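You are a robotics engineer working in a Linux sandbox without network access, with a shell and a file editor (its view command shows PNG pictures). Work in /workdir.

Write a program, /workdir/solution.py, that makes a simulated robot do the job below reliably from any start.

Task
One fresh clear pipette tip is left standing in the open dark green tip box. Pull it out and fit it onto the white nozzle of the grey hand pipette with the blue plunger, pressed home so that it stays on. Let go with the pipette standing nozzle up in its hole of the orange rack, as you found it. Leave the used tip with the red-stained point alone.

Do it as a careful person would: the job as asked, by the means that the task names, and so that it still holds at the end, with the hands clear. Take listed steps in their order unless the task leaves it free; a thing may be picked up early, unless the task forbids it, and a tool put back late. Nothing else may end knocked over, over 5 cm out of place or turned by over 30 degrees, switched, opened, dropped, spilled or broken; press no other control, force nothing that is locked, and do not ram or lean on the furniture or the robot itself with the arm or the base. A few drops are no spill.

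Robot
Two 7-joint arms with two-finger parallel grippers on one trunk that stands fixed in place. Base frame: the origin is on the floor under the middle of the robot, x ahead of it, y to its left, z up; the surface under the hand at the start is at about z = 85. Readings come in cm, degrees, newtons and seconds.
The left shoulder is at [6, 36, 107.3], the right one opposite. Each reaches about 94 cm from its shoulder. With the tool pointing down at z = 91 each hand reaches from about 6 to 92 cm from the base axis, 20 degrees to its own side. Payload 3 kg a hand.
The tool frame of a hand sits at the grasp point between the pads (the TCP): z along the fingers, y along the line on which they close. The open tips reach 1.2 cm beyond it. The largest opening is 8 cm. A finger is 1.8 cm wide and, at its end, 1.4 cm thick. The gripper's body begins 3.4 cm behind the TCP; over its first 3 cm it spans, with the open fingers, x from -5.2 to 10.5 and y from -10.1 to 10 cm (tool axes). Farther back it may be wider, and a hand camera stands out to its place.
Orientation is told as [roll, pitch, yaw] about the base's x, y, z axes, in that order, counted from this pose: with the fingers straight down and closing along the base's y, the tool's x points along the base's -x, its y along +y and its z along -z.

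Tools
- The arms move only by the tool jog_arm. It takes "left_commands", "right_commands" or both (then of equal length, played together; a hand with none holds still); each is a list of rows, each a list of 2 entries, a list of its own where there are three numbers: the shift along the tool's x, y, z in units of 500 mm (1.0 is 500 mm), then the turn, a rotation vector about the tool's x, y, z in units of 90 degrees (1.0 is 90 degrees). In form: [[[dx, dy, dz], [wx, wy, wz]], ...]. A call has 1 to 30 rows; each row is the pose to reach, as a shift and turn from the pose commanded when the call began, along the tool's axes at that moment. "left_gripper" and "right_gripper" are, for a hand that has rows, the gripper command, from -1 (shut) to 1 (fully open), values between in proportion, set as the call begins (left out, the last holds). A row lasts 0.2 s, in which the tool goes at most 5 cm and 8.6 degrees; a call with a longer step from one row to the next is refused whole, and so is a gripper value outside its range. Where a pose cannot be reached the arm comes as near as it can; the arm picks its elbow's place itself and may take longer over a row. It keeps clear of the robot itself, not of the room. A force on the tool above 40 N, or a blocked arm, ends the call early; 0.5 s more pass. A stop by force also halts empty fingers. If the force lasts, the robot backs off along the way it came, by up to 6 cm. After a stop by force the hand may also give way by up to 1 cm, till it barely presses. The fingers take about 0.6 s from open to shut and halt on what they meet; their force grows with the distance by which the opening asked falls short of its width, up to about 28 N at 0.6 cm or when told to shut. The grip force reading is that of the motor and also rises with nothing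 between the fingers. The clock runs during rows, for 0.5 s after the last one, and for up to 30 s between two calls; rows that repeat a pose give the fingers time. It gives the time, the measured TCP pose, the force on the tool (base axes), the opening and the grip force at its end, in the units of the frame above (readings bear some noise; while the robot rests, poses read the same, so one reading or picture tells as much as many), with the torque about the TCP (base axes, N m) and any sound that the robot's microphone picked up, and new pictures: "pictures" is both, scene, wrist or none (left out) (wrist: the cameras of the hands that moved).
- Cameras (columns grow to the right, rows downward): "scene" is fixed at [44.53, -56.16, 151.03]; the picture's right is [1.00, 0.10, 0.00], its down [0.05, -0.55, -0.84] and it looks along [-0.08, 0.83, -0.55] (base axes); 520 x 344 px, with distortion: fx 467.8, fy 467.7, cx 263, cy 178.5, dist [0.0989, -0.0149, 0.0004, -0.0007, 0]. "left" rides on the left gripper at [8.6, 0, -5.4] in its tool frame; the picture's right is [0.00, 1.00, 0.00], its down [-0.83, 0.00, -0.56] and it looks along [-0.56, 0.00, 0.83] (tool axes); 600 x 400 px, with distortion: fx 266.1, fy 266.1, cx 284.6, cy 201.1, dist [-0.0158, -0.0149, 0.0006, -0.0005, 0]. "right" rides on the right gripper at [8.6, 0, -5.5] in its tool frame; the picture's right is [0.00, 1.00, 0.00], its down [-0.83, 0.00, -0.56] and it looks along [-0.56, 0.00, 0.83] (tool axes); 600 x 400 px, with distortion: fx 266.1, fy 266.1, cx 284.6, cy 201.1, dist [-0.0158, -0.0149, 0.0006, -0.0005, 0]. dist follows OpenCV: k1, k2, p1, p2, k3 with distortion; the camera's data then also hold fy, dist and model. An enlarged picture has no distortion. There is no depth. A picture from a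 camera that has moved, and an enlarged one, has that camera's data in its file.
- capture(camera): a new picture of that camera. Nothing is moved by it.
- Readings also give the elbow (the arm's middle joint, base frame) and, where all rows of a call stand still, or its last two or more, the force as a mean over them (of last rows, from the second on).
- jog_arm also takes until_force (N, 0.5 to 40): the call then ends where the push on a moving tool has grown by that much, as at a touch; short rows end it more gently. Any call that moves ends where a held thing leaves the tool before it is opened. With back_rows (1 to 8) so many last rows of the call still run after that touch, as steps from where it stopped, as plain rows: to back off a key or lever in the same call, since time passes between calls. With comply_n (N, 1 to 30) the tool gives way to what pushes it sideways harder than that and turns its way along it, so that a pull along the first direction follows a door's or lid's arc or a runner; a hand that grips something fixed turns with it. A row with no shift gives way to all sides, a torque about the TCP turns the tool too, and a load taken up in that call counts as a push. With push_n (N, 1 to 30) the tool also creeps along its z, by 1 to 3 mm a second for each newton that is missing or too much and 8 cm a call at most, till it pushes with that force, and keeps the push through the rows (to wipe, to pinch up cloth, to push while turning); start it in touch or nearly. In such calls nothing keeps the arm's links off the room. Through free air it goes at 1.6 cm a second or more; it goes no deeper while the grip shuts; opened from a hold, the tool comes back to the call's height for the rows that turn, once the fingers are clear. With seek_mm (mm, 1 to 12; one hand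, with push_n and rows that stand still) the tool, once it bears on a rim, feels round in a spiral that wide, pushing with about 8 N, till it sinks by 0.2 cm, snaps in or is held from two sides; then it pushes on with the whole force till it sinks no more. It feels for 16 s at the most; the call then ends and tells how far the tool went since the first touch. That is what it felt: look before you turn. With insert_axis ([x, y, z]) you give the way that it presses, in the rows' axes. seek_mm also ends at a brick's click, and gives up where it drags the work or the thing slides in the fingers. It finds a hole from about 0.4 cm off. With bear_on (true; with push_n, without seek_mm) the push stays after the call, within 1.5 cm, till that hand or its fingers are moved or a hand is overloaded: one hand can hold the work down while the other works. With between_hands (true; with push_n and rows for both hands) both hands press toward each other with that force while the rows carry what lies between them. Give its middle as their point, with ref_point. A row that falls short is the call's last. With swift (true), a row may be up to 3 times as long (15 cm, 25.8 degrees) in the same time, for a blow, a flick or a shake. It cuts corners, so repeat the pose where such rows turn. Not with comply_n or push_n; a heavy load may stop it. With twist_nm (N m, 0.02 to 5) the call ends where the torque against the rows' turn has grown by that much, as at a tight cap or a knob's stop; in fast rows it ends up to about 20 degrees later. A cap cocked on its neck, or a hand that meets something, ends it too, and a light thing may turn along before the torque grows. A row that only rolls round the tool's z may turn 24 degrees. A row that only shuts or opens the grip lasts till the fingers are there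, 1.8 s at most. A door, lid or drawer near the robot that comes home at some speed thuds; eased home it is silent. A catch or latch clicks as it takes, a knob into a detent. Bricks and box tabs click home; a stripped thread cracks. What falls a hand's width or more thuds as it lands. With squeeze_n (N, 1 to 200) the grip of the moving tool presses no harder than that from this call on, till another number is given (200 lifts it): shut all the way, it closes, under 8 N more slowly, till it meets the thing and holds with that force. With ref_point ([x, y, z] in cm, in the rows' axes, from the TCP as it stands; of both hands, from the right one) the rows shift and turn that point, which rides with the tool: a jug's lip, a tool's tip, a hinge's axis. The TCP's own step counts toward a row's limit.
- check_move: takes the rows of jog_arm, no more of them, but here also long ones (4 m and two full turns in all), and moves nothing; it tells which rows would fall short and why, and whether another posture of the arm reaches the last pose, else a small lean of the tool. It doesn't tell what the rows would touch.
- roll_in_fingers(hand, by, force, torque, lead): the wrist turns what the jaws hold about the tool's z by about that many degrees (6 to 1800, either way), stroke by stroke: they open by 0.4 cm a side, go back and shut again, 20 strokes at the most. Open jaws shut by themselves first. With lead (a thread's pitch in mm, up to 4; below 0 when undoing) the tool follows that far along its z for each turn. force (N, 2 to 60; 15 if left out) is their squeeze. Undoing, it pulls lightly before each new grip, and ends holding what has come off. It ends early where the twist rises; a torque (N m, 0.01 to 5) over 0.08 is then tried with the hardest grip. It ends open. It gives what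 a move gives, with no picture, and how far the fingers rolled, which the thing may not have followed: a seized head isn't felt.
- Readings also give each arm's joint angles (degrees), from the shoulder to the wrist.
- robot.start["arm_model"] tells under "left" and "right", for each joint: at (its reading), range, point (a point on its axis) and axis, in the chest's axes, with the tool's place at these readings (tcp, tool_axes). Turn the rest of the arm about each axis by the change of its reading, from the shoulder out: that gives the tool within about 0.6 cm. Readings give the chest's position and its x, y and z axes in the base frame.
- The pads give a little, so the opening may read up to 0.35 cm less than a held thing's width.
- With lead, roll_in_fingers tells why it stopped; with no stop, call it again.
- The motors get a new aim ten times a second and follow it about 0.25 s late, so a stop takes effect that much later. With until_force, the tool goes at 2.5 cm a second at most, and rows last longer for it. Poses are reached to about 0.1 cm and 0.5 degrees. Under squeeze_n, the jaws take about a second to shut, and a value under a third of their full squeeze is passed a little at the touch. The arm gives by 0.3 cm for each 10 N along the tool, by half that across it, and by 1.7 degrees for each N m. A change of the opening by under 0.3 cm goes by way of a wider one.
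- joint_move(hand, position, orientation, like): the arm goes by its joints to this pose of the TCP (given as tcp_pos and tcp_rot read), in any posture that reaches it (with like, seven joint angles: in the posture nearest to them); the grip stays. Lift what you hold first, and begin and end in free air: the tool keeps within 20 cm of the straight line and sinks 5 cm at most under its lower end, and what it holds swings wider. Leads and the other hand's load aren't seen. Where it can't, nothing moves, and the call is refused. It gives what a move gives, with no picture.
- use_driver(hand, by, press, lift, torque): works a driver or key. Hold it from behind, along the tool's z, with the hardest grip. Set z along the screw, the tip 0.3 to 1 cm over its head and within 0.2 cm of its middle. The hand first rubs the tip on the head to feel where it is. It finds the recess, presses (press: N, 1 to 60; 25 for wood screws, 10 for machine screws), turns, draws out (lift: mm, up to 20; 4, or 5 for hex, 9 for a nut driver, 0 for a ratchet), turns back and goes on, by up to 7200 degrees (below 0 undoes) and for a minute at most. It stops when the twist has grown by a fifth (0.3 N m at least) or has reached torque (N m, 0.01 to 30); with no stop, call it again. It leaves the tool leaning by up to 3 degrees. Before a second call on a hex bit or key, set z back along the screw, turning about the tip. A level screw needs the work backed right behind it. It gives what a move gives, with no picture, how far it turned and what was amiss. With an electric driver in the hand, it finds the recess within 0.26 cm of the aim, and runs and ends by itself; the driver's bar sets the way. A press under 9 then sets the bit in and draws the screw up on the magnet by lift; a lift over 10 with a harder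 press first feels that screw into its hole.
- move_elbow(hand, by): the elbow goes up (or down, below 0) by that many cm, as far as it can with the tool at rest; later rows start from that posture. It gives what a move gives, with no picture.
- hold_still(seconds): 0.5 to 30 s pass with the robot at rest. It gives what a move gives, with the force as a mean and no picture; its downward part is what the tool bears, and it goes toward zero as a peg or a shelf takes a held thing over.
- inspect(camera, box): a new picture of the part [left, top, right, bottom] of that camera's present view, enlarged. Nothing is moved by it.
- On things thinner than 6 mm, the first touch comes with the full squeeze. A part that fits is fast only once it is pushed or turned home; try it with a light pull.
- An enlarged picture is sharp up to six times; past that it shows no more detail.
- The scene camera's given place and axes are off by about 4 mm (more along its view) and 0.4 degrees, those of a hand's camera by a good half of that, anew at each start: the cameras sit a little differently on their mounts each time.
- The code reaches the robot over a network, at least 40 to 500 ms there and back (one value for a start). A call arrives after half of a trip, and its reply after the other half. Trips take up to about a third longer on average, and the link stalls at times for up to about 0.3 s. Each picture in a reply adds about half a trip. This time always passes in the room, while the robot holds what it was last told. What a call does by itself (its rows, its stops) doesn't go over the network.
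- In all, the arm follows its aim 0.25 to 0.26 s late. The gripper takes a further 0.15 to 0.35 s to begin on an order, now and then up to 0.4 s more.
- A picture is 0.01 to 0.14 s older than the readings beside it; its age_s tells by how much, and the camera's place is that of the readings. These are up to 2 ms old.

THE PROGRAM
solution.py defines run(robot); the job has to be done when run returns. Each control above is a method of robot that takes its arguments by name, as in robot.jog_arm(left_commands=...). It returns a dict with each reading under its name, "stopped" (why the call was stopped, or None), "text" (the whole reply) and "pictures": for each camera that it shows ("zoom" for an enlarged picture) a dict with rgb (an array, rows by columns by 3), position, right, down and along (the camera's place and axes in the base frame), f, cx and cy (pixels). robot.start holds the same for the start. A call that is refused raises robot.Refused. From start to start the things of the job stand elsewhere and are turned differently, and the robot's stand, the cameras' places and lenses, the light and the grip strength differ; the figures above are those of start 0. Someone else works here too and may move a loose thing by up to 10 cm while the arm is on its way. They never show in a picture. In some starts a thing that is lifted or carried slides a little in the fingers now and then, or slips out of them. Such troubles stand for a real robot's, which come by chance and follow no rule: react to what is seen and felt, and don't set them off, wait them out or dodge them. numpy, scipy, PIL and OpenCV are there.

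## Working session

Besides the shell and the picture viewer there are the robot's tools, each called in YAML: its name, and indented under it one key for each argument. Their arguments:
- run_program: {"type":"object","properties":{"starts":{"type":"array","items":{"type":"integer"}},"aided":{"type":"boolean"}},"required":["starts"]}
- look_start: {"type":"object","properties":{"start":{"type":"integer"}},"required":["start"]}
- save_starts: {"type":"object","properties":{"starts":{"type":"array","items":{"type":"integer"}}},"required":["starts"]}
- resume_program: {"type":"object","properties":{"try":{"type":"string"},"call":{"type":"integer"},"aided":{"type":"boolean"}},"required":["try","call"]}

Start 0 reads:
t: 0.0
left_tcp_pos: [40.14, 27.24, 124.56]
left_tcp_rot: [0.0, 0.0, 0.0]
left_force: [0.1, -0.8, 0.1]
left_ft_torque: [0.02, -0.01, 0.0]
left_gripper_width: 8.0
left_finger_force: 0.1
left_joint angles: [3.2, -36.8, 7.7, 127.3, 4.6, 89.3, 9.3]
left_elbow: [-6.55, 35.62, 137.44]
right_tcp_pos: [50.64, -8.99, 127.97]
right_tcp_rot: [0.0, 0.0, 0.0]
right_force: [-0.4, -0.8, 0.3]
right_ft_torque: [0.0, -0.06, 0.0]
right_gripper_width: 8.0
right_finger_force: 0.1
right_joint angles: [25.6, -5.5, 5.2, 94.2, 0.5, 91.3, 30.8]
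right_elbow: [10.32, -33.01, 139.31]
chest position: [0.0, 0.01, 107.29]
chest axes: [[1.0, -0.0002, 0.0], [0.0002, 1.0, 0.0], [0.0, 0.0, 1.0]]
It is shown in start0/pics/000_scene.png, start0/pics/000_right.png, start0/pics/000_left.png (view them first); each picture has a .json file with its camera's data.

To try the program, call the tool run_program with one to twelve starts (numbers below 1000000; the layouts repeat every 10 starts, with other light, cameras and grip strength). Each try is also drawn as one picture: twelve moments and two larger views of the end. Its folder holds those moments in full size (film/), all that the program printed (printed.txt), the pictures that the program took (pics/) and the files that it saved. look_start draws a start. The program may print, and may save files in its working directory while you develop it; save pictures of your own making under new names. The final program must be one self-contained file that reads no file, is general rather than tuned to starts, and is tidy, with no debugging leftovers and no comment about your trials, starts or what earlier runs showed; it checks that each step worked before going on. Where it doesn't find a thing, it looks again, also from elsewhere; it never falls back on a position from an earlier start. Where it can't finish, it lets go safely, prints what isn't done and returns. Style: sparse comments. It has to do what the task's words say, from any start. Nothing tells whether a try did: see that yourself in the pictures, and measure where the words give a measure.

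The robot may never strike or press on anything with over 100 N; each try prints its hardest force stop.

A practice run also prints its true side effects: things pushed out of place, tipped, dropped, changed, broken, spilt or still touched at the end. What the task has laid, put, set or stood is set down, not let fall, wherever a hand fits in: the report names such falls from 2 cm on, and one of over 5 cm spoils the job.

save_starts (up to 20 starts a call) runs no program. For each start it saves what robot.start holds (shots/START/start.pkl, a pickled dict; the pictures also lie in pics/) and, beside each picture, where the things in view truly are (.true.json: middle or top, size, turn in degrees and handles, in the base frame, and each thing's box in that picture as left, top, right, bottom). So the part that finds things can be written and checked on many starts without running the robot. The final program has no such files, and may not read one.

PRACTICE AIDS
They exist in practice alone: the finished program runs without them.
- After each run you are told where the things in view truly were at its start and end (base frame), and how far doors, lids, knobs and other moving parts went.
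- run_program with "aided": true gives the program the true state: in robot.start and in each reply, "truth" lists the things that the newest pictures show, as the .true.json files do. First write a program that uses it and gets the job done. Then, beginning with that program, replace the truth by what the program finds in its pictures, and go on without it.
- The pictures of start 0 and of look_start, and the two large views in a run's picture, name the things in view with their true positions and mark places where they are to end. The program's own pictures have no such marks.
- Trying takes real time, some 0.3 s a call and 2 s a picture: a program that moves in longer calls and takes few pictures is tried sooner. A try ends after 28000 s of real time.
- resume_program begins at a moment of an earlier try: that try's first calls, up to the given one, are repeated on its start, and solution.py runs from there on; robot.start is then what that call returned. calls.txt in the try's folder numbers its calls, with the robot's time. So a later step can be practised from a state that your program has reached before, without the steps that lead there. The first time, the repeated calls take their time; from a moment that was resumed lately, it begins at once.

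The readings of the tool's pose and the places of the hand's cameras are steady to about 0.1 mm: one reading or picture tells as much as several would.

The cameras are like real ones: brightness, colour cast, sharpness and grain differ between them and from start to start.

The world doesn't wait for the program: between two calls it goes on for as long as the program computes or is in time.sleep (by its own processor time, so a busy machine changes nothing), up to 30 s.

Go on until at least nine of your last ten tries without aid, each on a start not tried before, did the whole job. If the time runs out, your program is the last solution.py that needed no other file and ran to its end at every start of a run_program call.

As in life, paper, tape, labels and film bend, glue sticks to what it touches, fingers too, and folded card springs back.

```bash
cd /workdir; ls -laR . | head -50; cat start0/pics/*.json; nproc; python3 -c "import cv2, scipy, numpy; print(cv2.__version__, scipy.__version__, numpy.__version__)"; pip list 2>/dev/null
```

```text
.:
total 16
drwxr-xr-x  4 agent agent 4096 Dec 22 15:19 .
drwxr-xr-x 22 root  root  4096 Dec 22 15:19 ..
drwxr-xr-x  2 agent agent 4096 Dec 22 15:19 pics
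drwxr-xr-x  3 agent agent 4096 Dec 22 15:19 start0

./pics:
total 8
drwxr-xr-x 2 agent agent 4096 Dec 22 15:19 .
drwxr-xr-x 4 agent agent 4096 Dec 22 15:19 ..

./start0:
total 12
drwxr-xr-x 3 agent agent 4096 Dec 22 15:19 .
drwxr-xr-x 4 agent agent 4096 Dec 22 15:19 ..
drwxr-xr-x 2 agent agent 4096 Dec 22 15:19 pics

./start0/pics:
total 848
drwxr-xr-x 2 agent agent   4096 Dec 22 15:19 .
drwxr-xr-x 3 agent agent   4096 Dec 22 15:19 ..
-rw-r--r-- 1 agent agent    274 Jan  1  1970 000_left.json
-rw-r--r-- 1 agent agent 288258 Jan  1  1970 000_left.png
-rw-r--r-- 1 agent agent    275 Jan  1  1970 000_right.json
-rw-r--r-- 1 agent agent 317515 Jan  1  1970 000_right.png
-rw-r--r-- 1 agent agent    274 Jan  1  1970 000_scene.json
-rw-r--r-- 1 agent agent 233952 Jan  1  1970 000_scene.png
{"position": [31.58, 27.17, 129.92], "right": [-0.0003, 1.0, -0.0011], "down": [0.8272, 0.0009, 0.5618], "along": [0.5618, -0.0008, -0.8272], "f": 266.1, "cx": 284.6, "cy": 201.1, "fy": 266.1, "dist": [-0.0158, -0.0149, 0.0006, -0.0005, 0], "model": "radial", "age_s": 0.05}{"position": [42.16, -8.83, 133.46], "right": [-0.0001, 1.0, -0.0008], "down": [0.8271, 0.0005, 0.5621], "along": [0.5621, -0.0006, -0.8271], "f": 266.1, "cx": 284.6, "cy": 201.1, "fy": 266.1, "dist": [-0.0158, -0.0149, 0.0006, -0.0005, 0], "model": "radial", "age_s": 0.025}{"position": [44.53, -56.16, 151.03], "right": [0.9951, 0.0988, 0.0], "down": [0.0542, -0.5455, -0.8364], "along": [-0.0827, 0.8323, -0.5481], "f": 467.8, "cx": 263.0, "cy": 178.5, "fy": 467.7, "dist": [0.0989, -0.0149, 0.0004, -0.0007, 0], "model": "radial", "age_s": 0.05}2
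4.12.0 1.16.1 2.3.5
```

View /workdir/start0/pics/000_scene.png

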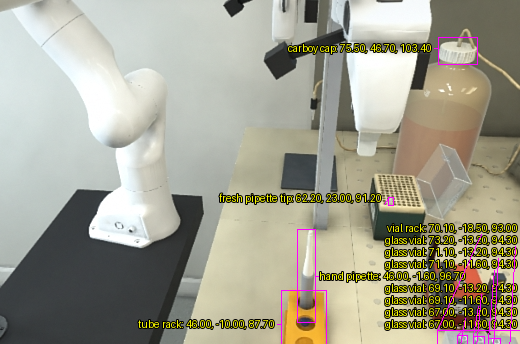

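View /workdir/start0/pics/000_right.png

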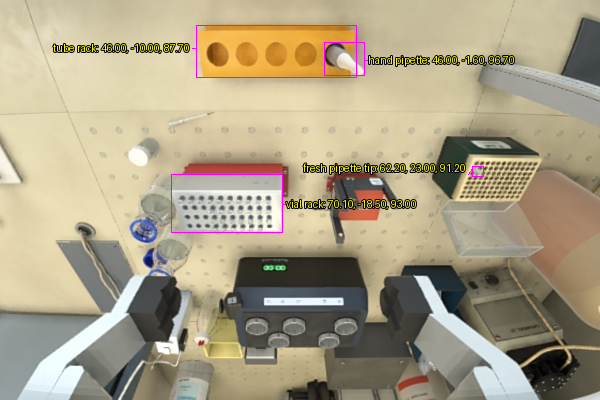

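View /workdir/start0/pics/000_left.png

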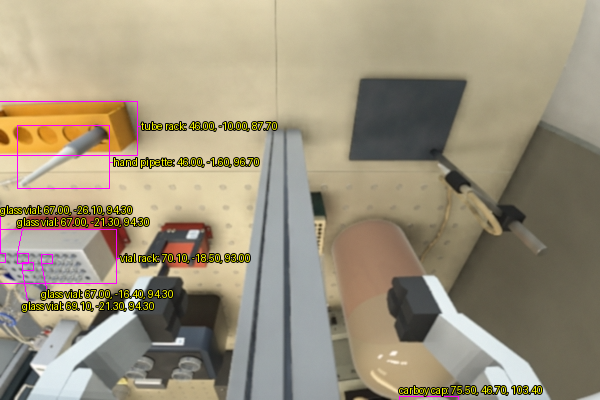

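save_starts:
  starts: [0,1,2,3,4,5,6,7,8,9,10,11,12,13,14,15,16,17,18,19]

```text
shots/0: start.pkl, pics/000_scene.true.json, pics/000_right.true.json, pics/000_left.true.json
shots/1: start.pkl, pics/000_scene.true.json, pics/000_right.true.json, pics/000_left.true.json
shots/2: start.pkl, pics/000_scene.true.json, pics/000_right.true.json, pics/000_left.true.json
shots/3: start.pkl, pics/000_scene.true.json, pics/000_right.true.json, pics/000_left.true.json
shots/4: start.pkl, pics/000_scene.true.json, pics/000_right.true.json, pics/000_left.true.json
shots/5: start.pkl, pics/000_scene.true.json, pics/000_right.true.json, pics/000_left.true.json
shots/6: start.pkl, pics/000_scene.true.json, pics/000_right.true.json, pics/000_left.true.json
shots/7: start.pkl, pics/000_scene.true.json, pics/000_right.true.json, pics/000_left.true.json
shots/8: start.pkl, pics/000_scene.true.json, pics/000_right.true.json, pics/000_left.true.json
shots/9: start.pkl, pics/000_scene.true.json, pics/000_right.true.json, pics/000_left.true.json
shots/10: start.pkl, pics/000_scene.true.json, pics/000_right.true.json, pics/000_left.true.json
shots/11: start.pkl, pics/000_scene.true.json, pics/000_right.true.json, pics/000_left.true.json
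shots/12: start.pkl, pics/000_scene.true.json, pics/000_right.true.json, pics/000_left.true.json
shots/13: start.pkl, pics/000_scene.true.json, pics/000_right.true.json, pics/000_left.true.json
shots/14: start.pkl, pics/000_scene.true.json, pics/000_right.true.json, pics/000_left.true.json
shots/15: start.pkl, pics/000_scene.true.json, pics/000_right.true.json, pics/000_left.true.json
shots/16: start.pkl, pics/000_scene.true.json, pics/000_right.true.json, pics/000_left.true.json
shots/17: start.pkl, pics/000_scene.true.json, pics/000_right.true.json, pics/000_left.true.json
shots/18: start.pkl, pics/000_scene.true.json, pics/000_right.true.json, pics/000_left.true.json
shots/19: start.pkl, pics/000_scene.true.json, pics/000_right.true.json, pics/000_left.true.json
```

```bash
cd /workdir; ls shots/0/pics; cat shots/0/pics/000_right.true.json; echo; cat shots/0/pics/000_scene.true.json; python3 -c "
import pickle
s=pickle.load(open('shots/0/start.pkl','rb'))
for k,v in s.items():
    if k=='pictures':
        for c,p in v.items(): print(c,{a:(b.shape if hasattr(b,'shape') else b) for a,b in p.items()})
    else: print(k,':',v)
"
```

```text
000_left.json
000_left.png
000_left.true.json
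000_right.json
000_right.png
000_right.true.json
000_scene.json
000_scene.png
000_scene.true.json
{"time_s": 0.0, "things": [{"name": "hand pipette", "centre": [46.0, -1.6, 96.7], "size": [3.4, 3.4, 18.3], "yaw": -90.0, "tilt": 0, "foot_top_z": [87.6, 105.9], "box": [324, 42, 364, 75]}, {"name": "glass vial", "centre": [67.0, -11.6, 94.3], "size": [0.9, 0.9, 6.0], "yaw": -110.0, "tilt": 0, "foot_top_z": [91.4, 97.3]}, {"name": "glass vial", "centre": [67.0, -13.2, 94.3], "size": [0.9, 0.9, 6.0], "yaw": -73.0, "tilt": 0, "foot_top_z": [91.4, 97.3]}, {"name": "glass vial", "centre": [67.0, -16.4, 94.3], "size": [0.9, 0.9, 6.0], "yaw": -99.0, "tilt": 0, "foot_top_z": [91.4, 97.3]}, {"name": "glass vial", "centre": [69.1, -11.6, 94.3], "size": [0.9, 0.9, 6.0], "yaw": -107.0, "tilt": 0, "foot_top_z": [91.4, 97.3]}, {"name": "glass vial", "centre": [69.1, -13.2, 94.3], "size": [0.9, 0.9, 6.0], "yaw": -70.0, "tilt": 0, "foot_top_z": [91.4, 97.3]}, {"name": "fresh pipette tip", "centre": [62.2, 23.0, 91.2], "size": [1.0, 1.0, 8.8], "yaw": -90.0, "tilt": 180, "foot_top_z": [86.8, 95.6], "box": [472, 166, 483, 176]}, {"name": "glass vial", "centre": [67.0, -21.3, 94.3], "size": [0.9, 0.9, 6.0], "yaw": -88.0, "tilt": 0, "foot_top_z": [91.4, 97.3]}, {"name": "glass vial", "centre": [71.1, -11.6, 94.3], "size": [0.9, 0.9, 6.0], "yaw": -104.0, "tilt": 0, "foot_top_z": [91.4, 97.3]}, {"name": "glass vial", "centre": [71.1, -13.2, 94.3], "size": [0.9, 0.9, 6.0], "yaw": -67.0, "tilt": 0, "foot_top_z": [91.4, 97.3]}, {"name": "glass vial", "centre": [69.1, -21.3, 94.3], "size": [0.9, 0.9, 6.0], "yaw": -85.0, "tilt": 0, "foot_top_z": [91.4, 97.3]}, {"name": "tube rack", "centre": [46.0, -10.0, 87.7], "size": [22.0, 7.2, 5.5], "yaw": -90.0, "tilt": 0, "foot_top_z": [85.0, 90.5], "box": [196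, 25, 356, 77]}, {"name": "glass vial", "centre": [73.2, -13.2, 94.3], "size": [0.9, 0.9, 6.0], "yaw": -64.0, "tilt": 0, "foot_top_z": [91.4, 97.3]}, {"name": "vial rack", "centre": [70.1, -18.5, 93.0], "size": [18.6, 9.2, 5.7], "yaw": -90.0, "tilt": 0, "foot_top_z": [90.2, 95.9], "box": [171, 174, 282, 232]}, {"name": "glass vial", "centre": [67.0, -26.1, 94.3], "size": [0.9, 0.9, 6.0], "yaw": -77.0, "tilt": 0, "foot_top_z": [91.4, 97.3]}, {"name": "carboy cap", "centre": [75.5, 46.7, 103.4], "size": [7.0, 7.0, 34.4], "yaw": -90.0, "tilt": 0, "foot_top_z": [86.2, 120.6]}]}
{"time_s": 0.0, "things": [{"name": "hand pipette", "centre": [46.0, -1.6, 96.7], "size": [3.4, 3.4, 18.3], "yaw": -90.0, "tilt": 0, "foot_top_z": [87.6, 105.9], "box": [297, 229, 315, 322]}, {"name": "glass vial", "centre": [67.0, -11.6, 94.3], "size": [0.9, 0.9, 6.0], "yaw": -110.0, "tilt": 0, "foot_top_z": [91.4, 97.3], "box": [457, 335, 467, 348]}, {"name": "glass vial", "centre": [67.0, -13.2, 94.3], "size": [0.9, 0.9, 6.0], "yaw": -73.0, "tilt": 0, "foot_top_z": [91.4, 97.3], "box": [460, 345, 471, 358]}, {"name": "glass vial", "centre": [67.0, -16.4, 94.3], "size": [0.9, 0.9, 6.0], "yaw": -99.0, "tilt": 0, "foot_top_z": [91.4, 97.3]}, {"name": "glass vial", "centre": [69.1, -11.6, 94.3], "size": [0.9, 0.9, 6.0], "yaw": -107.0, "tilt": 0, "foot_top_z": [91.4, 97.3], "box": [473, 336, 484, 350]}, {"name": "glass vial", "centre": [69.1, -13.2, 94.3], "size": [0.9, 0.9, 6.0], "yaw": -70.0, "tilt": 0, "foot_top_z": [91.4, 97.3], "box": [476, 347, 487, 360]}, {"name": "fresh pipette tip", "centre": [62.2, 23.0, 91.2], "size": [1.0, 1.0, 8.8], "yaw": -90.0, "tilt": 180, "foot_top_z": [86.8, 95.6], "box": [388, 197, 393, 205]}, {"name": "glass vial", "centre": [67.0, -21.3, 94.3], "size": [0.9, 0.9, 6.0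], "yaw": -88.0, "tilt": 0, "foot_top_z": [91.4, 97.3]}, {"name": "glass vial", "centre": [71.1, -11.6, 94.3], "size": [0.9, 0.9, 6.0], "yaw": -104.0, "tilt": 0, "foot_top_z": [91.4, 97.3], "box": [488, 338, 500, 351]}, {"name": "glass vial", "centre": [71.1, -13.2, 94.3], "size": [0.9, 0.9, 6.0], "yaw": -67.0, "tilt": 0, "foot_top_z": [91.4, 97.3], "box": [493, 349, 504, 362]}, {"name": "glass vial", "centre": [69.1, -21.3, 94.3], "size": [0.9, 0.9, 6.0], "yaw": -85.0, "tilt": 0, "foot_top_z": [91.4, 97.3]}, {"name": "tube rack", "centre": [46.0, -10.0, 87.7], "size": [22.0, 7.2, 5.5], "yaw": -90.0, "tilt": 0, "foot_top_z": [85.0, 90.5], "box": [281, 290, 326, 358]}, {"name": "glass vial", "centre": [73.2, -13.2, 94.3], "size": [0.9, 0.9, 6.0], "yaw": -64.0, "tilt": 0, "foot_top_z": [91.4, 97.3], "box": [509, 350, 521, 363]}, {"name": "vial rack", "centre": [70.1, -18.5, 93.0], "size": [18.6, 9.2, 5.7], "yaw": -90.0, "tilt": 0, "foot_top_z": [90.2, 95.9], "box": [437, 330, 526, 363]}, {"name": "glass vial", "centre": [67.0, -26.1, 94.3], "size": [0.9, 0.9, 6.0], "yaw": -77.0, "tilt": 0, "foot_top_z": [91.4, 97.3]}, {"name": "carboy cap", "centre": [75.5, 46.7, 103.4], "size": [7.0, 7.0, 34.4], "yaw": -90.0, "tilt": 0, "foot_top_z": [86.2, 120.6], "box": [438, 37, 477, 64]}]}stopped : None
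text : t: 0.0
left_tcp_pos: [40.14, 27.24, 124.56]
left_tcp_rot: [0.0, 0.0, 0.0]
left_force: [0.1, -0.8, 0.1]
left_ft_torque: [0.02, -0.01, 0.0]
left_gripper_width: 8.0
left_finger_force: 0.1
left_joint angles: [3.2, -36.8, 7.7, 127.3, 4.6, 89.3, 9.3]
left_elbow: [-6.55, 35.62, 137.44]
right_tcp_pos: [50.64, -8.99, 127.97]
right_tcp_rot: [0.0, 0.0, 0.0]
right_force: [-0.4, -0.8, 0.3]
right_ft_torque: [0.0, -0.06, 0.0]
right_gripper_width: 8.0
right_finger_force: 0.1
right_joint angles: [25.6, -5.5, 5.2, 94.2, 0.5, 91.3, 30.8]
right_elbow: [10.32, -33.01, 139.31]
chest position: [0.0, 0.01, 107.29]
chest axes: [[1.0, -0.0002, 0.0], [0.0002, 1.0, 0.0], [0.0, 0.0, 1.0]]
t : 0.0
left_tcp_pos : [40.14, 27.24, 124.56]
left_tcp_rot : [0.0, 0.0, 0.0]
left_force : [0.1, -0.8, 0.1]
left_ft_torque : [0.02, -0.01, 0.0]
left_gripper_width : 8.0
left_finger_force : 0.1
left_joint angles : [3.2, -36.8, 7.7, 127.3, 4.6, 89.3, 9.3]
left_elbow : [-6.55, 35.62, 137.44]
right_tcp_pos : [50.64, -8.99, 127.97]
right_tcp_rot : [0.0, 0.0, 0.0]
right_force : [-0.4, -0.8, 0.3]
right_ft_torque : [0.0, -0.06, 0.0]
right_gripper_width : 8.0
right_finger_force : 0.1
right_joint angles : [25.6, -5.5, 5.2, 94.2, 0.5, 91.3, 30.8]
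right_elbow : [10.32, -33.01, 139.31]
chest position : [0.0, 0.01, 107.29]
chest axes : [[1.0, -0.0002, 0.0], [0.0002, 1.0, 0.0], [0.0, 0.0, 1.0]]
scene {'position': (3,), 'right': (3,), 'down': (3,), 'along': (3,), 'f': 467.8, 'cx': 263.0, 'cy': 178.5, 'fy': 467.7, 'dist': (5,), 'model': 'radial', 'age_s': 0.05, 'rgb': (344, 520, 3)}
right {'position': (3,), 'right': (3,), 'down': (3,), 'along': (3,), 'f': 266.1, 'cx': 284.6, 'cy': 201.1, 'fy': 266.1, 'dist': (5,), 'model': 'radial', 'age_s': 0.025, 'rgb': (400, 600, 3)}
left {'position': (3,), 'right': (3,), 'down': (3,), 'along': (3,), 'f': 266.1, 'cx': 284.6, 'cy': 201.1, 'fy': 266.1, 'dist': (5,), 'model': 'radial', 'age_s': 0.05, 'rgb': (400, 600, 3)}
arm_model : {'left': {'at': [3.23, -36.81, 7.69, 127.26, 4.6, 89.31, 9.34], 'range': [[-164.0, 164.0], [-99.0, 99.0], [-164.0, 164.0], [6.0, 174.0], [-164.0, 164.0], [-33.0, 179.0], [-209.0, 119.0]], 'point': [[6.0, 36.0, 0.0], [6.0, 36.0, 0.0], [-12.9, 37.07, 25.3], [-6.43, 35.6, 30.2], [31.45, 28.69, 37.96], [31.45, 28.69, 37.96], [40.13, 27.26, 27.26]], 'axis': [[0.0, 0.0, -1.0], [0.0563, 0.9984, 0.0], [0.5982, -0.0338, -0.8006], [0.1628, 0.9834, 0.0802], [-0.9867, 0.1624, 0.0121], [0.1624, 0.9867, 0.0], [0.0, 0.0, 1.0]], 'slides': [False, False, False, False, False, False, False], 'tcp': [40.13, 27.26, 17.26], 'tool_axes': [[-1.0, 0.0001, 0.0], [0.0001, 1.0, 0.0], [0.0, 0.0, -1.0]]}, 'right': {'at': [25.63, -5.5, 5.18, 94.17, 0.5, 91.31, 30.82], 'range': [[-164.0, 164.0], [-99.0, 99.0], [-164.0, 164.0], [6.0, 174.0], [-164.0, 164.0], [-33.0, 179.0], [-209.0, 119.0]], 'point': [[6.0, -36.0, 0.0], [6.0, -36.0, 0.0], [3.27, -37.31, 31.45], [10.32, -33.1, 32.24], [43.1, -13.47, 41.36], [43.1, -13.47, 41.36], [50.66, -8.97, 30.66]], 'axis': [[0.0, 0.0, 1.0], [-0.4326,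 0.9016, 0.0], [-0.0864, -0.0414, 0.9954], [-0.5119, 0.859, -0.0087], [0.8587, 0.512, 0.0228], [-0.5121, 0.8589, 0.0], [0.0, 0.0, -1.0]], 'slides': [False, False, False, False, False, False, False], 'tcp': [50.66, -8.97, 20.66], 'tool_axes': [[-1.0, 0.0003, 0.0], [0.0003, 1.0, 0.0], [0.0, 0.0, -1.0]]}}
```

```bash
cd /workdir; mkdir -p dev; cat > dev/mont.py <<'E'
import pickle,numpy as np,cv2
for part in range(3):
    rows=[]
    for s in range(part*4,min(10,part*4+4)):
        st=pickle.load(open(f'shots/{s}/start.pkl','rb'))
        r=[]
        for c in ['scene','right','left']:
            im=st['pictures'][c]['rgb'][:,:,::-1].copy()
            im=cv2.resize(im,(600,400))
            cv2.putText(im,f'{s} {c}',(5,20),0,0.7,(0,0,255),2)
            r.append(im)
        rows.append(np.hstack(r))
        print(s,st['left_tcp_pos'],st['right_tcp_pos'],st['chest position'],st['pictures']['scene']['position'],st['pictures']['scene']['along'],st['pictures']['right']['f'],st['pictures']['right']['rgb'].shape)
    cv2.imwrite(f'dev/m{part}.png',np.vstack(rows))
E
python3 dev/mont.py
```

```text
0 [40.14, 27.24, 124.56] [50.64, -8.99, 127.97] [0.0, 0.01, 107.29] [ 44.53 -56.16 151.03] [-0.0827  0.8323 -0.5481] 266.1 (400, 600, 3)
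1 [37.06, 17.69, 129.09] [60.13, -18.93, 128.38] [0.01, -0.0, 107.29] [ 93.06  44.18 156.35] [-0.5522 -0.539  -0.6361] 266.1 (400, 600, 3)
2 [55.46, 8.14, 129.57] [48.95, -34.76, 127.59] [-0.0, -0.0, 107.29] [100.46 -54.71 176.36] [-0.4373  0.4427 -0.7829] 266.1 (400, 600, 3)
3 [41.57, 25.03, 122.37] [59.92, -18.79, 126.94] [-0.01, -0.0, 107.32] [ 96.71  19.05 166.84] [-0.6217 -0.2665 -0.7365] 266.1 (400, 600, 3)
4 [35.59, 20.42, 120.8] [60.39, -20.78, 120.95] [0.0, 0.01, 107.3] [108.18  -7.83 156.39] [-0.8055  0.134  -0.5772] 266.1 (400, 600, 3)
5 [48.08, 6.55, 130.03] [50.41, -37.69, 127.31] [0.01, -0.01, 107.29] [ 89.53 -79.28 161.93] [-0.2722  0.769  -0.5784] 266.1 (400, 600, 3)
6 [37.28, 17.24, 122.87] [51.18, -14.32, 126.59] [-0.0, 0.0, 107.32] [ 94.33  20.05 168.23] [-0.6199 -0.228  -0.7508] 266.1 (400, 600, 3)
7 [37.18, 17.41, 124.44] [57.28, -13.52, 126.98] [0.01, 0.01, 107.3] [100.11  18.45 162.39] [-0.6904 -0.2213 -0.6887] 266.1 (400, 600, 3)
8 [48.51, 0.94, 130.09] [43.7, -33.41, 125.13] [0.01, 0.01, 107.3] [103.89  31.47 163.04] [-0.4667 -0.6108 -0.6396] 266.1 (400, 600, 3)
9 [41.09, 25.78, 129.87] [48.81, -16.83, 122.66] [0.01, 0.01, 107.3] [101.27  23.5  159.42] [-0.7035 -0.2684 -0.6581] 266.1 (400, 600, 3)
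```

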